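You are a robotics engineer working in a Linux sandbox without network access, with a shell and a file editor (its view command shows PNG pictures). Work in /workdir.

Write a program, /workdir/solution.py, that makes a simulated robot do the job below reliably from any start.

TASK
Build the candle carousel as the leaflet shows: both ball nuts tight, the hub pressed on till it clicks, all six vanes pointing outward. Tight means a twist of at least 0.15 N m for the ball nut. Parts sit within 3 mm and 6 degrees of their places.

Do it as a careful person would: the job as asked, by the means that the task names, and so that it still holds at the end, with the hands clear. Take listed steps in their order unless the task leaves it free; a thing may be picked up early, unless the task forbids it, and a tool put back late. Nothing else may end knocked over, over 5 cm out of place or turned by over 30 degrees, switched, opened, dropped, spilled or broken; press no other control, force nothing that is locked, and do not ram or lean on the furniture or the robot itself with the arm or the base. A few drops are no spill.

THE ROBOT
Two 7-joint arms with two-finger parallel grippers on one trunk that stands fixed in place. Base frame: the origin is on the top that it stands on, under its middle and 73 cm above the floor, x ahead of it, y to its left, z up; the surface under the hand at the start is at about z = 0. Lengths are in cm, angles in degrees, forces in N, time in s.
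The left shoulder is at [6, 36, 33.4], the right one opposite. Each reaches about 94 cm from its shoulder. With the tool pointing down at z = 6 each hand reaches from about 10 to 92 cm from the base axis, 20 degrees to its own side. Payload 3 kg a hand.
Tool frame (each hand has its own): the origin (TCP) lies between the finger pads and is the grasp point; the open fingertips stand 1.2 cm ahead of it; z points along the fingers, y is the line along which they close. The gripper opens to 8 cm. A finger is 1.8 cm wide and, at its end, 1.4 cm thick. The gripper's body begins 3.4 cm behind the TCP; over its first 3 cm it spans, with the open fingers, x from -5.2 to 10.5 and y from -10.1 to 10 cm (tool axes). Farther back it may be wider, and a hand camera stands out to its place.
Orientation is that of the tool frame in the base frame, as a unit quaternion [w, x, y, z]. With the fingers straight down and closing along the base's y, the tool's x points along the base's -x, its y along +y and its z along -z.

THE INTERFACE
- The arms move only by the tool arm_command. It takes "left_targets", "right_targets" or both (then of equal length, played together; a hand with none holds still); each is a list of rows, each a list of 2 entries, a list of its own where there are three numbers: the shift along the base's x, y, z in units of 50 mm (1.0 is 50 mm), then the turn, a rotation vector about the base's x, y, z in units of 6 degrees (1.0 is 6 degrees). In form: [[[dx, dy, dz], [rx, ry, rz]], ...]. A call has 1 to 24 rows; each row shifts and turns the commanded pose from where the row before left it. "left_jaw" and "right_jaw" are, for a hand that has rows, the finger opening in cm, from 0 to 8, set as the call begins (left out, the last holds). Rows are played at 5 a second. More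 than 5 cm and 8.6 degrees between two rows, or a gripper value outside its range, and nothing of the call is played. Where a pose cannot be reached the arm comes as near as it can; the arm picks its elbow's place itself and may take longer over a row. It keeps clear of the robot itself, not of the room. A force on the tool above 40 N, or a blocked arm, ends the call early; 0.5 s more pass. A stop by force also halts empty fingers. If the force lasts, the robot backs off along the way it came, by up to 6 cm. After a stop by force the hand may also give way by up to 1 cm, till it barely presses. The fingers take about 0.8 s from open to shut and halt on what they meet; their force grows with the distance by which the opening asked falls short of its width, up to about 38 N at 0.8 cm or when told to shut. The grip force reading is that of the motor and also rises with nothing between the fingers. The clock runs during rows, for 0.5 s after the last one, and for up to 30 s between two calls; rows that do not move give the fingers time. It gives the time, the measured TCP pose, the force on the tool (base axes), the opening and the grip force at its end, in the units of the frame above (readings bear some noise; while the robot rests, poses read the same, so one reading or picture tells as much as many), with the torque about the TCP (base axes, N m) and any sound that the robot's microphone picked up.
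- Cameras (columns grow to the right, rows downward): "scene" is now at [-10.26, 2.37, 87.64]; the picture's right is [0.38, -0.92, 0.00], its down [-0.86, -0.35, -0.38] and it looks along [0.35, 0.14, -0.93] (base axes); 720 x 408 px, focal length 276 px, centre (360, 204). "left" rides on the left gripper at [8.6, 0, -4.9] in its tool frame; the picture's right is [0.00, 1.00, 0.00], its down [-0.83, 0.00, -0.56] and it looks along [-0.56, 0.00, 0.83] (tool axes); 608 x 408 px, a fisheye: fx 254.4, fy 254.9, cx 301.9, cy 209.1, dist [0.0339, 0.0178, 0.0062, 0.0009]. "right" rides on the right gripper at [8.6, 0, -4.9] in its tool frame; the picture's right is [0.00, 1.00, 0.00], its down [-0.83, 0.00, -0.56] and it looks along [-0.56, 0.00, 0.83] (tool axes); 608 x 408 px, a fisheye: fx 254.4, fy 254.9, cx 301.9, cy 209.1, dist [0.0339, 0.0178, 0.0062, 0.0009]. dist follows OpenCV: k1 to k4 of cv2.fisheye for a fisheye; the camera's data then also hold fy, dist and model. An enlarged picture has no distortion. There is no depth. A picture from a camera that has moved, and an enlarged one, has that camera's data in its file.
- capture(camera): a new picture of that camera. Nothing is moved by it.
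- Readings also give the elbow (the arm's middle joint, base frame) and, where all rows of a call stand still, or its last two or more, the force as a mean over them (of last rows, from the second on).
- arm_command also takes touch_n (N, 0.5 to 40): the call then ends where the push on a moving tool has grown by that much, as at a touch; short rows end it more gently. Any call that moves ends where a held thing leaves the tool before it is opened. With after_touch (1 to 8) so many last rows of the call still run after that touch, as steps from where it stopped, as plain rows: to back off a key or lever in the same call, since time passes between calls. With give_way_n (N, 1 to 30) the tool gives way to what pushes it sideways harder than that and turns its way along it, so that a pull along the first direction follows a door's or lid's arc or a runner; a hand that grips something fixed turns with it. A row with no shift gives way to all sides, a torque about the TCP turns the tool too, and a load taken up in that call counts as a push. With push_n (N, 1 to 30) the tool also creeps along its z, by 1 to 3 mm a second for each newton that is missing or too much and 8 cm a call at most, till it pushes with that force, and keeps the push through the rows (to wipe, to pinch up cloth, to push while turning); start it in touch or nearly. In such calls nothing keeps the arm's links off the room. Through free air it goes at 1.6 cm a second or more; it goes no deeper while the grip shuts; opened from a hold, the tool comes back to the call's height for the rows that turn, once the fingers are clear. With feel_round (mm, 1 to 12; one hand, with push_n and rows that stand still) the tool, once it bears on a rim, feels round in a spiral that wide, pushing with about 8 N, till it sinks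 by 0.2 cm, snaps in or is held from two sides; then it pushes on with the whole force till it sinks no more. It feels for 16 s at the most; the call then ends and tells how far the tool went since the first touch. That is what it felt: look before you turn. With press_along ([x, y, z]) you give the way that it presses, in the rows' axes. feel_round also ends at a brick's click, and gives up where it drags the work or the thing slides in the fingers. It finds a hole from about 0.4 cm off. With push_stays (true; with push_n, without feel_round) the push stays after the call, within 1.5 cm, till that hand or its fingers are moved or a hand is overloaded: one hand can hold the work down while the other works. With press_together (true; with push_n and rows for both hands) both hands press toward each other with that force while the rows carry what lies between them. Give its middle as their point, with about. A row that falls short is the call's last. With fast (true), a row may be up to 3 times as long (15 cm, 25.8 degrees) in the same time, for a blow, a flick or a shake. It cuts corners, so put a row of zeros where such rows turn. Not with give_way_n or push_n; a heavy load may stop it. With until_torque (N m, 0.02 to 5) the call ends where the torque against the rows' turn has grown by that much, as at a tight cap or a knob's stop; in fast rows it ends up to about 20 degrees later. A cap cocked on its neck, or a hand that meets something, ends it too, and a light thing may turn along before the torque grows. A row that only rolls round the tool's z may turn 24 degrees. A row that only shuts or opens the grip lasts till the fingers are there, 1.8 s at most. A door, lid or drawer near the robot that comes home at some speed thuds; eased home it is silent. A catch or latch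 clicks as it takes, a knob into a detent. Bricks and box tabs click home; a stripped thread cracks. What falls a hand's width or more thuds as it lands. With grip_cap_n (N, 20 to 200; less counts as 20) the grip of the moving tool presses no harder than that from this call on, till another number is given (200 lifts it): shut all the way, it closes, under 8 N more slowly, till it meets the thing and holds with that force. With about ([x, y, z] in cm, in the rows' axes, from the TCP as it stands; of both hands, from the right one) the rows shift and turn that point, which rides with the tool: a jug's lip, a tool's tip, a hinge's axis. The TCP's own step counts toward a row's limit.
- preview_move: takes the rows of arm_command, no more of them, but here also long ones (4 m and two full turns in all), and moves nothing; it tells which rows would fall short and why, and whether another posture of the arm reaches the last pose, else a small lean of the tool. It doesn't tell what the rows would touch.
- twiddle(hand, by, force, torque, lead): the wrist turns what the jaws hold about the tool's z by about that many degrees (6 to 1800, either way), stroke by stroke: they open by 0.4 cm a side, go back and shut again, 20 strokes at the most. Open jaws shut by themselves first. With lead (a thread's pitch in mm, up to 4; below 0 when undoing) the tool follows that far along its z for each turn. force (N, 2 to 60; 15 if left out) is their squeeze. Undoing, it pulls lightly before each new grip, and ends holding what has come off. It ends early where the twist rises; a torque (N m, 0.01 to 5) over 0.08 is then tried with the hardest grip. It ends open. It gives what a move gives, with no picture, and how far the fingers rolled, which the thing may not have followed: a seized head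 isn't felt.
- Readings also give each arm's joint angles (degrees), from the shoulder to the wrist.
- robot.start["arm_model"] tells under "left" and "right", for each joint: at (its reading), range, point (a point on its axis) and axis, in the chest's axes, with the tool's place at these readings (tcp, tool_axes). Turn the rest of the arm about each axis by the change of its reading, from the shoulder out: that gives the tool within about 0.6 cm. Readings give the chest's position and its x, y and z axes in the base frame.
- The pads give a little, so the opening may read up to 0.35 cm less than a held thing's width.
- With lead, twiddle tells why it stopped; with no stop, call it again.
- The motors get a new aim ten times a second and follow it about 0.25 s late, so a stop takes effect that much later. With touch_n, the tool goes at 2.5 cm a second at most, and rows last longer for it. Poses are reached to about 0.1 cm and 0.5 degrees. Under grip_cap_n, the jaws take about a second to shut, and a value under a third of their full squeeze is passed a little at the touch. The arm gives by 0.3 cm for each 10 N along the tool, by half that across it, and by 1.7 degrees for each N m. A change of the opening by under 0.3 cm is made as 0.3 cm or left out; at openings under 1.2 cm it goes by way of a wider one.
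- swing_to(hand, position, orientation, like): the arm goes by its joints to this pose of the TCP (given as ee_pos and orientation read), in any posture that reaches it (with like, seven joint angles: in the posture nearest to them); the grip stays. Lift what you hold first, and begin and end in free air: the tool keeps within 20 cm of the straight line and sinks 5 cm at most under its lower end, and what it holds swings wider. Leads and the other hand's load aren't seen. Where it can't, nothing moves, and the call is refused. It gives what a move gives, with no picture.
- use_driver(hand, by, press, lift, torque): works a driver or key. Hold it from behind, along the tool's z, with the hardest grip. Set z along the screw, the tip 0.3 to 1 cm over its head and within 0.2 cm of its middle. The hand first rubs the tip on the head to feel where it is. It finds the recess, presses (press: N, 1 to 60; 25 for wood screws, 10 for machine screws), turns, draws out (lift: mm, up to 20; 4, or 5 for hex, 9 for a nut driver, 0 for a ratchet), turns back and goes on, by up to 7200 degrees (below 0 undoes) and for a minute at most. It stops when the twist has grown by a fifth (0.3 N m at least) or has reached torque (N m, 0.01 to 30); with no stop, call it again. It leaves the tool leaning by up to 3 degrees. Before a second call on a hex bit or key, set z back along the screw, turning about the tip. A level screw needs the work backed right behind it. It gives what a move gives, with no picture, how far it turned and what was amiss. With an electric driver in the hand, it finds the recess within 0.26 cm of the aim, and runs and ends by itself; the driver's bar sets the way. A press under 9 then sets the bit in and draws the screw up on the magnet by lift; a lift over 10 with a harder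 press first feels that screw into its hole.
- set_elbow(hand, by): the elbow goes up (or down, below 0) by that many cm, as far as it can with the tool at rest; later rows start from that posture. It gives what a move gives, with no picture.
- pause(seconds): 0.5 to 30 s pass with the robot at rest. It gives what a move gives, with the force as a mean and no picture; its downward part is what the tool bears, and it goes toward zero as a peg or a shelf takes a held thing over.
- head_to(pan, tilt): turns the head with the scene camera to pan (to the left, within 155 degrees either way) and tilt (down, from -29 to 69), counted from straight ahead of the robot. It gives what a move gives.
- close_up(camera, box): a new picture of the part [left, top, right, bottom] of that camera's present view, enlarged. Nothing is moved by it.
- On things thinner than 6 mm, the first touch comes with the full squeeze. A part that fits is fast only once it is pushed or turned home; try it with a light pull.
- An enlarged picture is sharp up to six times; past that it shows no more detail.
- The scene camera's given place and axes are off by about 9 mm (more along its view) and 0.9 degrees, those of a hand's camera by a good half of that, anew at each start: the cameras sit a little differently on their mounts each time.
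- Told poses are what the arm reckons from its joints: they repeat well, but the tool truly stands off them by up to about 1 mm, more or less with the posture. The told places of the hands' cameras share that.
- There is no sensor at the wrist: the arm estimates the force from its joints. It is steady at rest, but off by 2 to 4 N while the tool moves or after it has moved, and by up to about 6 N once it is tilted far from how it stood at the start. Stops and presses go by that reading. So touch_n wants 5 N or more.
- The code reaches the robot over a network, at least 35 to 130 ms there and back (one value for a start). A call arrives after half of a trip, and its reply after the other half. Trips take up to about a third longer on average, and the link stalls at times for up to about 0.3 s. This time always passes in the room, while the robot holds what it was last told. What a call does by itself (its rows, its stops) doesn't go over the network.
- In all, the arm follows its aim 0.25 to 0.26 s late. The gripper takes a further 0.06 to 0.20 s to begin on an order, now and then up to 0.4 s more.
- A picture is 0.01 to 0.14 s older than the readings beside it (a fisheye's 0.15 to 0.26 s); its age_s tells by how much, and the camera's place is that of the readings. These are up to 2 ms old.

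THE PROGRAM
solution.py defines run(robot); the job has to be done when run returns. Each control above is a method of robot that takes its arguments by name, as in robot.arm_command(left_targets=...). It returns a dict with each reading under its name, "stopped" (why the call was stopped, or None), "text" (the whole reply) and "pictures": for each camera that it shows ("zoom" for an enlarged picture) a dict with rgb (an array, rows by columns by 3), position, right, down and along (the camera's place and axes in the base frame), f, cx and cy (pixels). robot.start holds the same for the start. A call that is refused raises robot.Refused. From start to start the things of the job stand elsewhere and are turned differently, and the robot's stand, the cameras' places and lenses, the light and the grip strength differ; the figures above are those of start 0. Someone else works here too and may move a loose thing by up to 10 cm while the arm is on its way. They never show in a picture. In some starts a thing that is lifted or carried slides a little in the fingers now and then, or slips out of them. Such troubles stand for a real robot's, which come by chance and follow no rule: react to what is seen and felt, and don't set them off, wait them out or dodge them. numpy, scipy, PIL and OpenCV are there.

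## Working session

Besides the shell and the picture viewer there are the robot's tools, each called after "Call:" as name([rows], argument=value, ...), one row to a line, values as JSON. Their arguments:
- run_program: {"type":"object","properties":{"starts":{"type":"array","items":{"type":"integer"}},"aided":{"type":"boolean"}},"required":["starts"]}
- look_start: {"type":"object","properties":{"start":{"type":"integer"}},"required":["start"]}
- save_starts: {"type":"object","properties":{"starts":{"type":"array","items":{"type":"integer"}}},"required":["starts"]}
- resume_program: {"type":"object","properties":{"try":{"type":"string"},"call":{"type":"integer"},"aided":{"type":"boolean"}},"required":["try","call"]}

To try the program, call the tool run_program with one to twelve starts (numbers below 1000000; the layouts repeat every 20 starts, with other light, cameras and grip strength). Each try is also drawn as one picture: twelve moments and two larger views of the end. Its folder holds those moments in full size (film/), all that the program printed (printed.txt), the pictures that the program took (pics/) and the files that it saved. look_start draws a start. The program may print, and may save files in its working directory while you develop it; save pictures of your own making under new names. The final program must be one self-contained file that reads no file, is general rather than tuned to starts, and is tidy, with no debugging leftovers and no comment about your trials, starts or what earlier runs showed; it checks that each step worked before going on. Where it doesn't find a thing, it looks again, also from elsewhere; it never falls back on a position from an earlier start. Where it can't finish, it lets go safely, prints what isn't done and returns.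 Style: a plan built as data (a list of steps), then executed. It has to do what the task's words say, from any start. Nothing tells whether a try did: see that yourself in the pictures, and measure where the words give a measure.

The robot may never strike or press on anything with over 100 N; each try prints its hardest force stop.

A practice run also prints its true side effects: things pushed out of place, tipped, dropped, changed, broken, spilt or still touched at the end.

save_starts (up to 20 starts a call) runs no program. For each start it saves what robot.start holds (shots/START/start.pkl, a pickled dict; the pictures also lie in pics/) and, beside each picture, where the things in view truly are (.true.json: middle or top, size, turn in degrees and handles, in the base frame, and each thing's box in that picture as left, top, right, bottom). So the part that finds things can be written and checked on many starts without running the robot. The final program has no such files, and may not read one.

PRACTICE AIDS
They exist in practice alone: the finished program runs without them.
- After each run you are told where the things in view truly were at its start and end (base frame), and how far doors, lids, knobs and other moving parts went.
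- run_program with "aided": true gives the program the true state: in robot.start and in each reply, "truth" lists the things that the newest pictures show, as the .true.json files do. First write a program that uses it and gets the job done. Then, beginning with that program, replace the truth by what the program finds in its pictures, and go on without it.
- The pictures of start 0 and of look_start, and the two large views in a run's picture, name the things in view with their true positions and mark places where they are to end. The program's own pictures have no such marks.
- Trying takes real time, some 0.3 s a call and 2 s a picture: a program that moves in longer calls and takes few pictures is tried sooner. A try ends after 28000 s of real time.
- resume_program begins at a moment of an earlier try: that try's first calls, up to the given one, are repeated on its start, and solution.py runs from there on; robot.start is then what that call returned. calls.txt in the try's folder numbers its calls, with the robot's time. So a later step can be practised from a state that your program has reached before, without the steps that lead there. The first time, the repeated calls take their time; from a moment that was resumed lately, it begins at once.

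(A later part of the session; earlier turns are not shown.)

```bash
cd /workdir; cat src/40_arm.py
```

```text
# ---------------------------------------------------------------------------- room to move

CORNERS = np.array(list(itertools.product((-1, 1), repeat=3)))
FINGER_ALLOWANCE, LIMB_ALLOWANCE = 0.6, 1.2
FOREARM = [(33, 0, 7.5), (27, 0, 7), (21, 1.5, 7), (15, 4.5, 7), (8, 7, 6.5), (0, 8, 6.2), (0, 0, 6.2)]


class Space:
    """What one arm has to keep clear of: points on things, a floor, bounds, and the rest of the robot."""

    def __init__(self, points, floor, bounds, limbs, base):
        self.points = np.asarray(points, np.float32).reshape(-1, 3)
        self.floor, self.bounds, self.limbs, self.base = floor, bounds, limbs, base

    def box_gaps(self, tools, boxes, points, level=None):
        """For each tool pose, the least distance from boxes riding on the tool to the points or the floor.
        Where a level is given for each pose, what lies under it does not count."""
        gaps = np.full(len(tools), 3.0)
        for middle, half in boxes:
            frames = tools @ middle
            if level is None:
                gaps = np.minimum(gaps, frames[:, 2, 3] - abs(frames[:, 2, :3]) @ half - self.floor)
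            reach = abs(frames[:, :3, :3]) @ half + 3
            low, high = (frames[:, :3, 3] - reach).min(0), (frames[:, :3, 3] + reach).max(0)
            near = points[((points > low) & (points < high)).all(1)]
            if len(near):
                local = (near - frames[:, None, :3, 3].astype(np.float32)) @ frames[:, :3, :3].astype(np.float32)
                out = abs(local) - half.astype(np.float32)
                distance = np.sqrt((np.maximum(out, 0) ** 2).sum(-1)) + np.minimum(out.max(-1), 0)
                if level is not None:
                    distance[near[:, 2] < level[:, None]] = 3
                gaps = np.minimum(gaps, distance.min(1))
        return gaps

    def hand_gaps(self, tools, opening, load=(), at_work=False):
        """The hand's room at each tool pose. Fingers are meant to come closer than its body, and at work
        their tips go down to just over whatever they work on."""
        fingers, body = hand_shape(opening)
        tips = place(fingers[0].frame, fingers[0].corners)
        gaps = []
        for some in np.array_split(tools, -(-len(tools) // 24)):
            level = some[:, 2, 3] + (some[:, 2, :3] @ tips.T).min(1) - 0.05 if at_work else None
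            gaps.append(np.minimum.reduce([
                self.box_gaps(some, boxes_of(fingers), self.points, level) + FINGER_ALLOWANCE,
                self.box_gaps(some, boxes_of(body) + list(load), self.points),
                self.box_gaps(some, boxes_of(body[:3]), self.base) + FINGER_ALLOWANCE]))
        corners = np.vstack([place(middle, CORNERS * half) for middle, half in boxes_of(body)])
        corners = corners @ tools[:, :3, :3].transpose(0, 2, 1) + tools[:, None, :3, 3]
        return np.minimum(np.concatenate(gaps), self.ball_gaps(corners, 0, False))

    def ball_gaps(self, centres, radii, with_things=True):
        gaps = np.minimum(centres - self.bounds[0], self.bounds[1] - centres)[..., :2].min(-1)
        gaps = np.minimum(gaps, (norm(centres[..., None, :] - self.limbs[0]) - self.limbs[1]).min(-1))
        if with_things:
            gaps = np.minimum(gaps, centres[..., 2] - self.floor)
            if len(self.points):
                gaps = np.minimum(gaps, cKDTree(self.points).query(centres, distance_upper_bound=12)[0])
        return (gaps - radii).min(-1)


def limb_balls(chain, joints):
    """Balls that enclose an arm from the shoulder to the wrist, in each posture: (centres, radii)."""
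    tools, points, axes = chain.forward(joints)
    elbow, wrist = points[:, 3], points[:, 4]
    knuckle = tools[:, :3, 3] - 20.7 * tools[:, :3, 2]
    balls = [(points[:, 0] + (points[:, 2] - points[:, 0]) * share, 8) for share in (0.3, 0.55, 0.8)]
    balls += [(elbow + axes[:, 3] * side, 7.5) for side in (-5, 5)]
    balls += [(wrist + (axes[:, 4] * back - axes[:, 5] * aside) * chain.outward, radius) for back, aside, radius in FOREARM]
    balls += [(knuckle + tools[:, :3, 2] * side, 5) for side in (-4, 2)]
    return np.stack([centre for centre, _ in balls], 1), np.array([radius for _, radius in balls], float)


def swings(start, goal):
    """The postures at which a long move by the joints is broken into short ones."""
    count = max(1, int(np.ceil((abs(goal - start) / (70, 50, 70, 50, 70, 60, 120)).max())))
    return [start + (goal - start) * (k + 1) / count for k in range(count)]


def column(xy, radius, height):
    return place(pose((*xy, 0)), Turned([(radius, 0), (radius, height)]).surface(1.2))


# ---------------------------------------------------------------------------- the arms

class Arm:
    def __init__(self, cell, side):
        start = cell.robot.start
        self.cell, self.robot, self.side = cell, cell.robot, side
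        self.chain = Chain(start["arm_model"][side], pose(start["chest position"], np.array(start["chest axes"]).T))
        self.outward = self.chain.outward
        self.lens = start["pictures"][side]
        self.mount = inverse(self.tool) @ pose(self.lens["position"], camera_axes(self.lens))
        self.mounting = np.eye(4)
        self.held, self.grip = None, None

    # readings

    @property
    def tool(self):
        w, x, y, z = self.cell.reading[self.side + "_orientation"]
        return pose(self.cell.reading[self.side + "_ee_pos"], Rotation.from_quat([x, y, z, w]).as_matrix())

    @property
    def joints(self):
        return np.array(self.cell.reading[self.side + "_joint angles"], float)

    @property
    def gap(self):
        return self.cell.reading[self.side + "_finger_gap"]

    @property
    def force(self):
        return np.array(self.cell.reading[self.side + "_wrist_force"], float)

    # pictures

    def view_of(self, picture):
        """The camera's place is reckoned from the tool's, so that the two agree in every posture."""
        axes = camera_axes(picture)
        told = pose(self.tool[:3, 3] - axes @ inverse(self.mount)[:3, 3], axes)
        fingers, body = hand_shape(self.gap)
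        return View(picture, told, self.mounting, boxes_of(fingers + body[:1], self.tool))

    def look(self, points=None):
        """A picture, enlarged to the given points where they lie close enough together."""
        if points is not None:
            wide = View(self.lens, self.tool @ self.mount, self.mounting)
            pixels = wide.project(points)
            middle = (pixels.min(0) + pixels.max(0)) / 2
            half = np.maximum(np.ptp(pixels, axis=0) / 2 + 8, (100, 80))
            low, high = np.maximum(middle - half, (75, 0)), np.minimum(middle + half, wide.size - (75, 0))
            if (high - low).min() > 40 and (high - low).max() < 380:
                box = [int(v) for v in (*low, *high)]
                return self.view_of(self.robot.close_up(camera=self.side, box=box)["pictures"]["zoom"])
        return self.view_of(self.robot.capture(camera=self.side)["pictures"][self.side])

    def aimed(self, point, yaw, tilt, distance):
        """The tool's pose from which the camera looks straight at the point."""
        camera = pose(axes=tool_axes(yaw, tilt)) @ self.mount
        return pose(point - camera[:3, 2] * distance - camera[:3, 3], tool_axes(yaw, tilt))

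    # straight moves

    def rows_to(self, goal, step=3.0, swivel=6.0):
        shift = goal[:3, 3] - self.tool[:3, 3]
        swing = turn_vector(goal[:3, :3] @ self.tool[:3, :3].T)
        count = max(1, int(np.ceil(max(norm(shift) / step, norm(swing) / swivel))))
        return [[(shift / count / 5).tolist(), (swing / count / 6).tolist()]] * count

    def play(self, rows, jaw=None, **options):
        """Plays rows; tells why the arm was stopped, if it was."""
        if jaw is not None:
            options[self.side + "_jaw"] = float(np.clip(jaw, 0, 8))
        for first in range(0, len(rows), 24):
            reply = self.cell.call("arm_command", **{self.side + "_targets": rows[first:first + 24]}, **options)
            if reply["stopped"]:
                return reply["stopped"]
        return None

    def move(self, goal, step=3.0, rest=0, **options):
        return self.play(self.rows_to(goal, step) + [STILL] * rest, **options)

    def move_exactly(self, goal, within=0.06):
        """Moves a short way through free air and works off what the joints' friction leaves over."""
        for share in (1.0, 0.6, 0.5, 0.6, 0.5):
            miss = goal[:3, 3] - self.tool[:3, 3]
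            if norm(miss * (1, 1, 0.5)) < within and norm(turn_vector(goal[:3, :3] @ self.tool[:3, :3].T)) < 0.3:
                return
            if self.move(between(self.tool, goal, share), 1.0, rest=2):
                raise Failed("the hand met something")
        if norm(goal[:3, 3] - self.tool[:3, 3]) > 0.3:
            raise Failed("the arm fell short")

    def can_reach(self, *goals):
        rows, now = [], self.tool
        for goal in goals:
            rows.append([((goal[:3, 3] - now[:3, 3]) / 5).tolist(), (turn_vector(goal[:3, :3] @ now[:3, :3].T) / 6).tolist()])
            now = goal
        return "fall short" not in self.robot.preview_move(**{self.side + "_targets": rows})["text"]

    def rise_to(self, height):
        """Goes straight up, as far toward that height as the arm's posture lets it."""
        for share in (1.0, 0.6, 0.3):
            goal = shifted(self.tool, Z * (height - self.tool[2, 3]) * share)
            if goal[2, 3] > self.tool[2, 3] + 1 and self.can_reach(goal):
                self.move(goal, 2.0)
                return

    def set_jaw(self, opening):
        self.play([STILL] * 2, jaw=opening)

    def roll(self, angle, step=24.0, **options):
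        """Turns the hand about its own axis; clockwise, as seen from behind, is positive."""
        count = max(1, int(np.ceil(abs(angle) / step)))
        return self.play([[[0.0, 0.0, 0.0], (self.tool[:3, 2] * angle / count / 6).tolist()]] * count + [STILL], **options)

    def roll_range(self):
        """How far the hand can roll from here: (anticlockwise, clockwise)."""
        ends = np.array([self.chain.low[6] + 20, self.chain.high[6] - 20]) - self.joints[6]
        return np.sort(ends * np.sign(self.chain.axes[6] @ self.chain.tool[:3, 2]))

    # moves by the joints

    def load(self):
        return boxes_of(self.held.kind.shape.solids, self.grip) if self.held else []

    def gaps(self, space, joints, opening=None, load=None):
        tools = self.chain.forward(joints)[0]
        hand = space.hand_gaps(tools, self.gap if opening is None else opening, self.load() if load is None else load)
        return np.minimum(hand, space.ball_gaps(*limb_balls(self.chain, joints)) + LIMB_ALLOWANCE)

    def postures(self, tools):
        """For each pose, first guesses with the wrist turned several ways, solved: (index, joints)."""
        way = tools[:, :3, 3] - 15 * tools[:, :3, 2] - self.chain.shoulder
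        swing = np.degrees(np.arctan2(way[:, 1], way[:, 0])) * self.chain.axes[0, 2]
        yaw = np.degrees(np.arctan2(-tools[:, 0, 1], tools[:, 1, 1])) * self.chain.axes[0, 2]
        seeds, index = [], []
        for k in range(len(tools)):
            near = norm(way[k, :2]) < 36
            for wrist in (0, -70, 70, -125, 125) if near else (0, -30, 30):
                bend = (5, 160, 0) if near and tools[k, 2, 3] < 18 else (0, 130, 45)
                seeds.append([swing[k], bend[0], 0, bend[1], wrist, bend[2], wrap(swing[k] - yaw[k] + wrist + 45) - 45])
                index.append(k)
        joints, reached = self.chain.solve(tools[index], np.array(seeds))
        return np.array(index)[reached], joints[reached]

    def route(self, space, start, goal, *hand):
        """Postures that lead from one posture to another along clear straight lines between the joints."""
        ends = np.array([start, goal])
        end_tools, end_gaps = self.chain.forward(ends)[0], self.gaps(space, ends, *hand)

        def is_clear(a, b):
            stops = swings(a, b)
            return all(swing_is_clear(*pair) for pair in zip([a] + stops, stops))

        def swing_is_clear(a, b):
            sweep = abs(b - a) @ (0.9, 0.9, 0.6, 0.8, 0.45, 0.45, 0.2)
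            path = a + np.linspace(0, 1, int(sweep / 3) + 3)[:, None] * (b - a)
            tools = self.chain.forward(path)[0]
            tips = tools[:, :3, 3]
            chord = tips[0] + np.linspace(0, 1, len(tips))[:, None] * (tips[-1] - tips[0])
            if norm(tips - chord).max() > 14 or tips[:, 2].min() < tips[[0, -1], 2].min() - 3.5:
                return False
            from_ends = norm(tips[:, None] - end_tools[:, :3, 3]) + 0.1 * angle_between(tools[:, None, :3, 0], end_tools[:, :3, 0])
            wanted = np.minimum(TRAVEL_ROOM, (np.minimum(end_gaps, TRAVEL_ROOM) - 0.4 + 0.15 * from_ends).min(1))
            return all((self.gaps(space, path[k::3], *hand) >= wanted[k::3]).all() for k in (1, 0, 2))

        if is_clear(start, goal):
            return [goal]
        random = np.random.default_rng(0)
        nodes, verdicts = list(ends), {(0, 1): False}
        for attempt in range(6):
            tools, seeds = [], []
            for k in range(40 if attempt else 10):
                share = (0, 1, random.uniform())[k % (3 if attempt else 2)]
                tool = between(end_tools[0], end_tools[1], share)
                away = unit((tool[:3, 3] - self.chain.shoulder) * (X + Y))
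                rise = random.uniform(2, max(10, 42 - tool[2, 3])) if attempt else 6.5 * (k // 2 + 1)
                sideways = (away * random.uniform(0, 1) + random.normal(0, 0.4, 3) * (X + Y)) * 5 * attempt
                tools.append(shifted(tool, Z * rise + sideways))
                seeds.append(start + share * (goal - start) + random.normal(0, 6 * attempt, 7))
            joints = self.chain.solve(np.array(tools), np.array(seeds), 12)[0]
            joints = np.clip(joints, self.chain.low + 6, self.chain.high - 6)
            nodes += list(joints[self.gaps(space, joints, *hand) > np.clip(end_gaps.min(), 1, TRAVEL_ROOM)])
            costs = abs(np.array(nodes)[:, None] - np.array(nodes)).max(-1) + 25
            for _ in range(80):
                setbacks = np.zeros(len(nodes))
                for (a, b), clear in verdicts.items():
                    costs[a, b] = costs[b, a] = costs[a, b] if clear else 0
                    setbacks[[a, b]] += 0 if clear else 8
                setbacks[:2] = 0
                previous = dijkstra(costs + (costs > 0) * setbacks, indices=0, return_predecessors=True)[1]
                if previous[1] < 0:
                    break
                way = [1]
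                while way[0] != 0:
                    way.insert(0, previous[way[0]])
                for a, b in zip(way, way[1:]):
                    if (a, b) not in verdicts:
                        verdicts[a, b] = is_clear(nodes[a], nodes[b])
                    if not verdicts[a, b]:
                        break
                else:
                    return [nodes[k] for k in way[1:]]
        raise Failed("there is no clear way for the arm")

    def swing(self, joints, tool=None, splits=3):
        """One move by the joints; where the robot refuses it, in two halves."""
        tool = self.chain.forward(joints)[0][0] if tool is None else tool
        x, y, z, w = Rotation.from_matrix(tool[:3, :3]).as_quat().tolist()
        try:
            stopped = self.cell.call("swing_to", hand=self.side, position=tool[:3, 3].tolist(),
                                     orientation=[w, x, y, z], like=joints.tolist())["stopped"]
        except self.robot.Refused as refusal:
            if not splits:
                raise Failed(f"the {self.side} arm refuses to swing there") from refusal
            self.swing((self.joints + joints) / 2, None, splits - 1)
            return self.swing(joints, tool, splits - 1)
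        if stopped:
            raise Failed(f"the {self.side} arm was {stopped}")

    def travel(self, goal, tool):
        """Goes to a posture by the joints, in short swings, and comes to rest there."""
        stops = [self.joints]
        for via in self.route(self.cell.space(self), self.joints, goal):
            stops += swings(stops[-1], via)
        for joints in stops[1:-1]:
            self.swing(joints)
        self.swing(goal, tool)
        self.cell.call("pause", seconds=0.5)

    def go(self, *tools):
        """Travels to the first of these poses that the arm reaches with room to spare."""
        space = self.cell.space(self)
        for tool in tools:
            joints = self.postures(tool[None])[1]
            if len(joints):
                merit = np.minimum(self.chain.room(joints), 1) - abs(joints - self.joints).max(1) / 300
                merit -= abs(joints[:, 4]) / 200 + 10 * (self.gaps(space, joints) < TRAVEL_ROOM)
                if merit.max() > -5:
                    return self.travel(joints[merit.argmax()], tool)
        raise Failed("the arm finds no free place there")

    def park(self):
        place_ = self.chain.shoulder * (X + Y) + (33, 3 * self.outward, 54)
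        if norm(self.tool[:3, 3] - place_) > 3:
            self.go(pose(place_, tool_axes(0)))


STILL = [[0.0, 0.0, 0.0], [0.0, 0.0, 0.0]]
TRAVEL_ROOM = 2.2
```

```bash
cd /workdir; cat src/50_cell.py src/60_work.py
```

```text
# ---------------------------------------------------------------------------- the work place

UNSEEN_HEIGHT = 28.0
PEDESTAL = Turned([(9.0, 0), (9.0, 11.5), (9.9, 12.5), (9.9, 40)]).surface(1.2)
KIT = (FOOT, TURNTABLE, TREE, HUB, BEAM, VANE, PILLAR, TEALIGHT, NUT)


class Cell:
    """The robot with what it knows of the table."""

    def __init__(self, robot):
        self.robot, self.reading = robot, robot.start
        self.things, self.stands, self.floor = [], np.zeros((0, 3)), UNSEEN_HEIGHT
        self.bounds = np.array([(-35.0, -62.0, 0.0), (72.0, 66.5, 0.0)])
        self.left, self.right = self.arms = Arm(self, "left"), Arm(self, "right")

    def call(self, name, **arguments):
        self.reading = getattr(self.robot, name)(**arguments)
        return self.reading

    def heard(self, *sounds):
        """Whether the microphone picked up one of these during the last call."""
        return any(sound in line for line in self.reading["text"].splitlines() if line.startswith("heard") for sound in sounds)

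    def other(self, arm):
        return self.left if arm is self.right else self.right

    def all(self, kind):
        return [thing for thing in self.things if thing.kind is kind]

    def loose(self, kind):
        return [thing for thing in self.all(kind) if thing.carrier is None]

    def with_riders(self, thing):
        return [thing] + [part for rider in self.things if rider.carrier is thing for part in self.with_riders(rider)]

    def relocate(self, thing, frame):
        """Notes a thing's new pose; what it carries goes along."""
        for rider in self.things:
            if rider.carrier is thing:
                self.relocate(rider, frame @ inverse(thing.frame) @ rider.frame)
        thing.frame = frame

    def space(self, arm, without=(), parked=False, extra=()):
        """What an arm has to keep clear of; the other arm may be taken as parked out of its way."""
        other = self.other(arm)
        points = [t.cloud() for t in self.things if t not in without and t is not arm.held]
        points += [self.stands, column((0, 0), 6.5, 14), column(other.chain.shoulder[:2], 10, 40), *extra]
        centres = spaced((-4, 0, 10), (-10, 0, 95), 6)
        radii = np.full(len(centres), 6.0)
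        if not parked:
            points.append(place(other.tool, HAND_CLOUD))
            limbs = limb_balls(other.chain, other.joints)
            centres, radii = np.vstack([centres, limbs[0][0]]), np.r_[radii, limbs[1] + 1.5]
        return Space(np.vstack(points), self.floor, self.bounds, (centres, radii),
                     (PEDESTAL + arm.chain.shoulder * (X + Y)).astype(np.float32))

    # measuring

    def near(self, *group):
        """The things that may hide some of a group. What the hands hold is noted in each view."""
        return [other for other in self.things if other not in (*group, self.left.held, self.right.held)
                and other.kind is not LEAFLET and norm(other.position[:2] - group[0].position[:2]) < 22]

    def locate(self, thing, views, search):
        """Measures a thing that is about where it was last seen."""
        stance = thing.kind.stances[0]
        freedom = resting(thing.frame, search, 3 * search * (thing.kind.repeat > 0), max(stance.lift, 0.15), stance.lean)
        if thing.carrier and thing.kind in (TURNTABLE, HUB):
            freedom = Freedom(thing.frame, np.array([0.15, 0.15, 0.1, 0.5, 0.5, 2]), np.array([0.2, 0.2, 0, 0, 0, 0]))
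        starts = [thing.rolled_to(roll) for roll in stance.rolls if thing.carrier is None and search > 0.5]
        self.accept(thing, plainest(fit(views, thing.kind.shape, start, freedom, self.near(thing))
                                    for start in starts or [thing.frame]))

    def accept(self, thing, sighting):
        if sighting.match < 0.3:
            raise Failed(f"the {thing.kind.name} is not where it was")
        self.relocate(thing, sighting.frame)

    def locate_built(self, thing, view):
        """Measures the foot, then what rides on it. The turntable spins with all that it carries,
        and until the beam is on it rocks on its pin."""
        if thing.kind is RACK_SLOT:
            return self.locate(thing, [view], 0.5)
        self.locate(self.all(FOOT)[0], [view], 1.0)
        if thing.kind is not FOOT:
            rotor = self.with_riders(self.all(TURNTABLE)[0])
            rock = 4 * bool(self.loose(BEAM))
            freedom = Freedom(rotor[0].frame, np.array([0.15, 0.15, 0.1, 0.3 + rock, 0.3 + rock, 25]),
                              np.array([0.3 * (not rock), 0.3 * (not rock), 0, rock, rock, 25]))
            self.accept(rotor[0], fit([view], Assembly(rotor), rotor[0].frame, freedom, self.near(*rotor)))
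            self.locate(thing, [view], 0.3)

    # looking about

    def survey_of(self, views):
        screens = [(pose(arm.chain.shoulder * (X + Y) + Z * 20), np.array([9.0, 9, 20])) for arm in self.arms]
        screens += [(pose(Z * 10), np.array([5.0, 5, 10]))]
        screens += [(thing.frame @ LEAFLET_FACE[0], LEAFLET_FACE[1]) for thing in self.all(LEAFLET)]
        return Survey(views, screens)

    def overview(self, arm, x, y, yaw=0.0):
        """A wide picture from high over a place."""
        self.other(arm).park()
        arm.go(*[arm.aimed(np.array([x + ahead, y, 0]), yaw, tilt, distance)
                 for ahead in (0, 6, 12) for distance in (44, 50) for tilt in (-25, -10)])
        return arm.look()

    def calibrate(self, arm, foot):
        """Looks at the foot from several sides to learn how the hand's camera sits. Gives the wide views."""
        close, wide = [], []
        rim = np.vstack([around(11.5, 3) * 11.5, around(9, 3) * 9 + Z * 15])
        for yaw, tilt in ((-90, 5), (-80, -28), (0, -15), (70, -25), (35, 5), (-40, 0)):
            if len(close) < 4:
                try:
                    arm.go(*[arm.aimed(foot.position + Z * 2, yaw * arm.outward, tilt, d) for d in range(36, 54, 4)])
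                except Failed:
                    continue
                close.append(arm.look(place(foot.frame, rim)))
                if yaw:
                    wide.append(arm.look())
        arm.mounting, foot.frame = mounting_error(close, foot.frame)
        return wide

    def take_stock(self):
        """Finds the foot, checks both hand cameras on it, then finds the leaflet and all the parts."""
        for arm in self.arms:
            arm.move(shifted(arm.tool, Z * max(0.0, 36 - arm.tool[2, 3])))
        views = []
        for arm, sides in ((self.right, (-20, 0, 20)), (self.left, (36,))):
            own = []
            for y in sides:
                own.append(self.overview(arm, 36, y))
                self.things = self.things or self.survey_of(own[-1:]).find(FOOT, 1, [])
                if self.things:
                    break
            else:
                raise Failed("the foot was not found")
            own += self.calibrate(arm, self.things[0])
            for view in own:
                view.camera = view.told @ arm.mounting
            views += own
        self.things += self.survey_of(views).find(LEAFLET, 1, self.things)
        survey = self.survey_of(views)
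        for kind in KIT[1:]:
            self.things += survey.find(kind, kind.count, self.things)
        self.stands = survey.stands([t for t in self.things if t.kind.colour == "brown"])
        self.floor = 0.0
        if self.missing():
            self.recount(self.right, self.things[0].position)
        self.stands = np.vstack([self.stands] + [column(t.position[:2], 4.5, 2.0) for t in self.all(TURNTABLE)])

    def missing(self):
        return [kind for kind in KIT if len(self.all(kind)) < kind.count]

    def recount(self, arm, near):
        """Looks over the table again, about a place and then farther off, till every part is accounted for."""
        arm.rise_to(22)
        x, y = max(near[0], 20), near[1]
        spots = [(x, y, 0), (x, y, -60 * arm.outward), (24, -22, 40), (44, -22, 0), (34, 8, 0), (34, 38, -40)]
        views = []
        for k, (x, y, yaw) in enumerate(spots):
            arm = arm if k < 2 else self.left if y > 0 else self.right
            try:
                views.append(self.overview(arm, x, y, yaw))
            except Failed:
                continue
            if len(views) > 1:
                survey = self.survey_of(views)
                for thing in [t for t in self.things if t.kind in KIT and t not in (self.left.held, self.right.held)]:
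                    self.confirm(thing, survey, near)
                for kind in self.missing():
                    self.things += survey.find(kind, kind.count - len(self.all(kind)), self.things)
                if not self.missing():
                    return

    def confirm(self, thing, survey, near):
        """Forgets a loose thing that no longer shows where it was; the foot is sought anew, with all that it carries."""
        views = survey.best_views(thing.cloud().mean(0))
        if views and thing.carrier is None and norm(thing.position - near) < 25:
            others = [other for other in self.things if other is not thing]
            sighting = fit(views, thing.kind.shape, thing.frame, resting(thing.frame, 0.4, thing.kind is FOOT), others)
            if thing.kind is not FOOT:
                if sighting.match < 0.4:
                    self.things.remove(thing)
            elif sighting.match > 0.4:
                self.relocate(thing, sighting.frame)
            else:
                for foot in survey.find(FOOT, 1, []):
                    self.relocate(thing, upright(foot.position, yaw_of(thing.frame) + wrap(yaw_of(foot.frame) - yaw_of(thing.frame), 180)))


# ---------------------------------------------------------------------------- choosing how to do a step

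@dataclass(eq=False)
class Grasp:
    """Ways to hold a part: the pads close on the upright line through a point of its own frame,
    and the fingertips reach down to that point."""
    point: tuple
    width: float
    tilt: float = 0.0
    yaws: tuple = tuple(range(0, 360, 15))
    cost: float = 0.0
    play: float = 1.4

    @property
    def opening(self):
        return self.width + self.play

    def tool(self, yaw):
        axes = tool_axes(yaw, self.tilt)
        height = abs(axes[2]) @ (0.9, 0, 1.2)
        return pose(self.point + Z * height - 0.3 * axes[:, 2] * (X + Y), axes)


@dataclass(eq=False)
class Step:
    """Puts one part in one of its free seats, which are poses in the carrier's frame. The part goes down
    by `entry` from where it first meets its seat; `finish` names what takes it home from there.
    With `braces`, the other hand holds the carousel meanwhile, by one of these grasps on the beam.
    Parts within `corner` of an arm's base go first, while the carousel still leaves room to get at them.
    Where no hand can do the step, `detour` brings the part within reach first."""
    text: str
    kind: Kind
    carrier: Kind
    seats: list
    entry: float
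    grasps: list
    finish: str = "rest"
    over_spindle: bool = False
    braces: list = ()
    corner: float = 0.0
    detour: "Step" = None

    @property
    def approach(self):
        return SPINDLE_LEVEL - self.seats[0][2, 3] if self.over_spindle else self.entry


@dataclass(eq=False)
class Station:
    """A pose of the hand at work, with the pose above it that it comes from and the posture there."""
    tool: np.ndarray
    above: np.ndarray
    joints: np.ndarray
    cost: float


@dataclass(eq=False)
class Way:
    arm: "Arm"
    thing: Thing
    grasp: Grasp
    hold: np.ndarray
    carrier: Thing
    seat: np.ndarray
    pick: Station
    put: Station
    cost: float

    @property
    def rise(self):
        return clearing(self.thing.kind, self.grasp)


LEAST_ROOM, HOPELESS = 0.6, 6


def clearing(kind, grasp):
    """How far the hand has to rise to be well clear of the part."""
    return max(3.5, kind.top - grasp.point[2] + 1.5)


def stations(arm, space, tools, rise, opening):
    """For each pose the best way to come straight down to it from that much higher, or None."""
    keys = [tuple(np.round(tool[:3], 2).ravel() + 0.0) for tool in tools]
    tools = np.array(list(dict(zip(keys, tools)).values()))
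    gaps = np.full(len(tools), 3.0)
    for lift in np.linspace(0, rise, int(rise / 2) + 2):
        clear = np.flatnonzero(gaps > LEAST_ROOM)
        if len(clear):
            gaps[clear] = np.minimum(gaps[clear], space.hand_gaps(raised(tools[clear], lift), opening, at_work=True))
    best, clear = {}, np.flatnonzero(gaps > LEAST_ROOM)
    index, low = arm.postures(tools[clear]) if len(clear) else ([], [])
    if len(index):
        index = clear[index]
        above = raised(tools[index], rise)
        high, reached = arm.chain.solve(above, low, 20)
        limbs = np.minimum(*[space.ball_gaps(*limb_balls(arm.chain, joints)) for joints in (low, high)])
        room = np.minimum(arm.chain.room(low), arm.chain.room(high))
        costs = (np.maximum(2 - gaps[index], 0) ** 2 + 3 * np.maximum(1 - room, 0) ** 2 + abs(low[:, 4]) / 120
                 + 0.3 * np.maximum(3 - limbs, 0))
        for k in np.argsort(-costs):
            if reached[k] and limbs[k] > 1 and room[k] > 0.2 and abs(high[k] - low[k]).max() < 25 + 3 * rise:
                best[index[k]] = Station(tools[index[k]], above[k], high[k], costs[k])
    order = {key: k for k, key in enumerate(dict.fromkeys(keys))}
    return [best.get(order[key]) for key in keys]


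def seat_turns(kind):
    """The turns about its own axis that leave a part looking the same."""
    return [upright((0, 0, 0), yaw) for yaw in np.arange(0, 360, kind.repeat or 15)]


class Planner:
    def __init__(self, cell):
        self.cell, self.arm, self.shunned = cell, cell.left, []

    def free_seats(self, step):
        """Each as (the carrier, the seat in its frame)."""
        taken = [thing for thing in self.cell.all(step.kind) if thing.carrier]
        return [(carrier, seat) for carrier in self.cell.all(step.carrier) for seat in step.seats
                if all(norm(thing.position - (carrier.frame @ seat)[:3, 3]) > 0.9 for thing in taken)]

    def ways(self, step, things, arm, grasp):
        picks, holds = [], [grasp.tool(yaw) for yaw in grasp.yaws]
        for thing in things:
            found = stations(arm, self.cell.space(arm, [thing], parked=True), [thing.footing() @ hold for hold in holds],
                             clearing(step.kind, grasp), grasp.opening)
            picks += [(thing, hold, pick) for hold, pick in zip(holds, found) if pick]
        return self.ways_from(step, arm, grasp, picks)

    def ways_from(self, step, arm, grasp, picks):
        """The ways to a free seat from each of some picks, given as (the part, the hold on it, the station)."""
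        seats = [(carrier, seat @ spin) for carrier, seat in self.free_seats(step) for spin in seat_turns(step.kind)
                 if not step.braces or (carrier.frame[:3, :3] @ seat[:3, 3])[1] * arm.outward > 0]
        pairs = [(*pick, *seat) for pick in picks for seat in seats]
        if not pairs:
            return []
        puts = stations(arm, self.cell.space(arm, parked=True),
                        [carrier.frame @ seat @ hold for _, hold, _, carrier, seat in pairs],
                        step.approach + 2, grasp.width + RELEASE_PLAY)
        return [Way(arm, thing, grasp, hold, carrier, seat, pick, put,
                    self.first_cost(arm, grasp) + pick.cost + put.cost + abs(pick.joints - put.joints).max() / 300)
                for (thing, hold, pick, carrier, seat), put in zip(pairs, puts) if put]

    def first_cost(self, arm, grasp):
        return grasp.cost + 0.4 * (arm is not self.arm)

    def setbacks(self, way):
        """How badly ways like this one have fared in this step."""
        return sum(weight for arm, joints, weight in self.shunned for station in (way.pick, way.put)
                   if arm is way.arm and abs(joints - station.joints).max() < 20)

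    def merit(self, way):
        return way.cost + self.setbacks(way)

    def ranked(self, ways):
        return sorted((way for way in ways if self.setbacks(way) < HOPELESS), key=self.merit)

    def passable(self, way):
        arm, load = way.arm, boxes_of(way.thing.kind.shape.solids, inverse(way.hold))
        legs = [(self.cell.space(arm, parked=True), arm.joints, way.pick.joints, way.grasp.opening, []),
                (self.cell.space(arm, [way.thing], parked=True), way.pick.joints, way.put.joints, way.grasp.width, load)]
        for leg in legs:
            try:
                arm.route(*leg)
            except Failed:
                self.shunned.append((arm, leg[2], HOPELESS))
                return False
        return True

    def brace(self, step, way):
        """Where the other hand can hold the beam, clear of the room that the working hand turns in."""
        helper, beam = self.cell.other(way.arm), self.cell.all(BEAM)[0]
        swept = place(pose(way.arm.tool[:3, 3] + Z * 2.8), column((0, 0), 11, 14))
        found = stations(helper, self.cell.space(helper, [beam], extra=[swept]),
                         [beam.frame @ grasp.tool(grasp.yaws[0]) for grasp in step.braces], BRACE_RISE, BRACE_OPENING)
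        if not any(found):
            raise Failed("the other hand can't get hold of the beam")
        return min(((station.cost + grasp.cost, station) for station, grasp in zip(found, step.braces) if station),
                   key=lambda pair: pair[0])[1]

    def spare_place(self, way):
        """A free spot on the table at which the hand can lay its part down: (the part's pose, the station)."""
        arm, cloud, hold = way.arm, way.thing.kind.shape.cloud, inverse(way.arm.grip)
        space = self.cell.space(arm)
        taken = cKDTree(space.points[:, :2])
        spots = [upright((x, y, 0), yaw) for x in range(16, 48, 3) for y in range(-30, 46, 3) for yaw in range(0, 360, 30)]
        spots = [spot for spot in spots if taken.query(place(spot, cloud[::5])[:, :2])[0].min() > 3.5]
        spots.sort(key=lambda spot: norm((spot @ hold - arm.tool)[:3] * (8, 8, 8, 1)).sum())
        found = stations(arm, space, [spot @ hold for spot in spots[:150]], way.rise, way.grasp.opening)
        if not any(found):
            raise Failed(f"there is no room to lay the {way.thing.kind.name} down")
        return min(((spot, station) for spot, station in zip(spots, found) if station), key=lambda pair: pair[1].cost)

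    def choose(self, step):
        """The roomiest way to take a loose part to a free seat, or None."""
        def from_base(thing):
            return min(norm((thing.position - arm.chain.shoulder)[:2]) for arm in self.cell.arms)

        loose = sorted(self.cell.loose(step.kind), key=from_base)
        groups = [[thing] for thing in loose if from_base(thing) < step.corner] + [loose]
        return next(filter(None, (self.choose_among(step, things) for things in groups)), None)

    def choose_among(self, step, things):
        untried = sorted(itertools.product(self.cell.arms, step.grasps), key=lambda pair: self.first_cost(*pair))
        ways = []
        for _ in range(8):
            ways = self.ranked(ways)
            while untried and (not ways or self.merit(ways[0]) > self.first_cost(*untried[0]) + 0.5):
                ways = self.ranked(ways + self.ways(step, things, *untried.pop(0)))
            if ways and self.passable(ways[0]):
                self.arm = ways[0].arm
                return ways[0]
        return None

    def choose_anew(self, step, way):
        """A way on from here for a part as it now sits in the fingers, or None."""
        arm = way.arm
        ways = self.ways_from(step, arm, way.grasp, [(way.thing, inverse(arm.grip), Station(arm.tool, arm.tool, arm.joints, 0))])
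        return next(filter(self.passable, self.ranked(ways)[:5]), None)


RELEASE_PLAY, BRACE_OPENING, BRACE_RISE = 0.8, 4.4, 4.5
```

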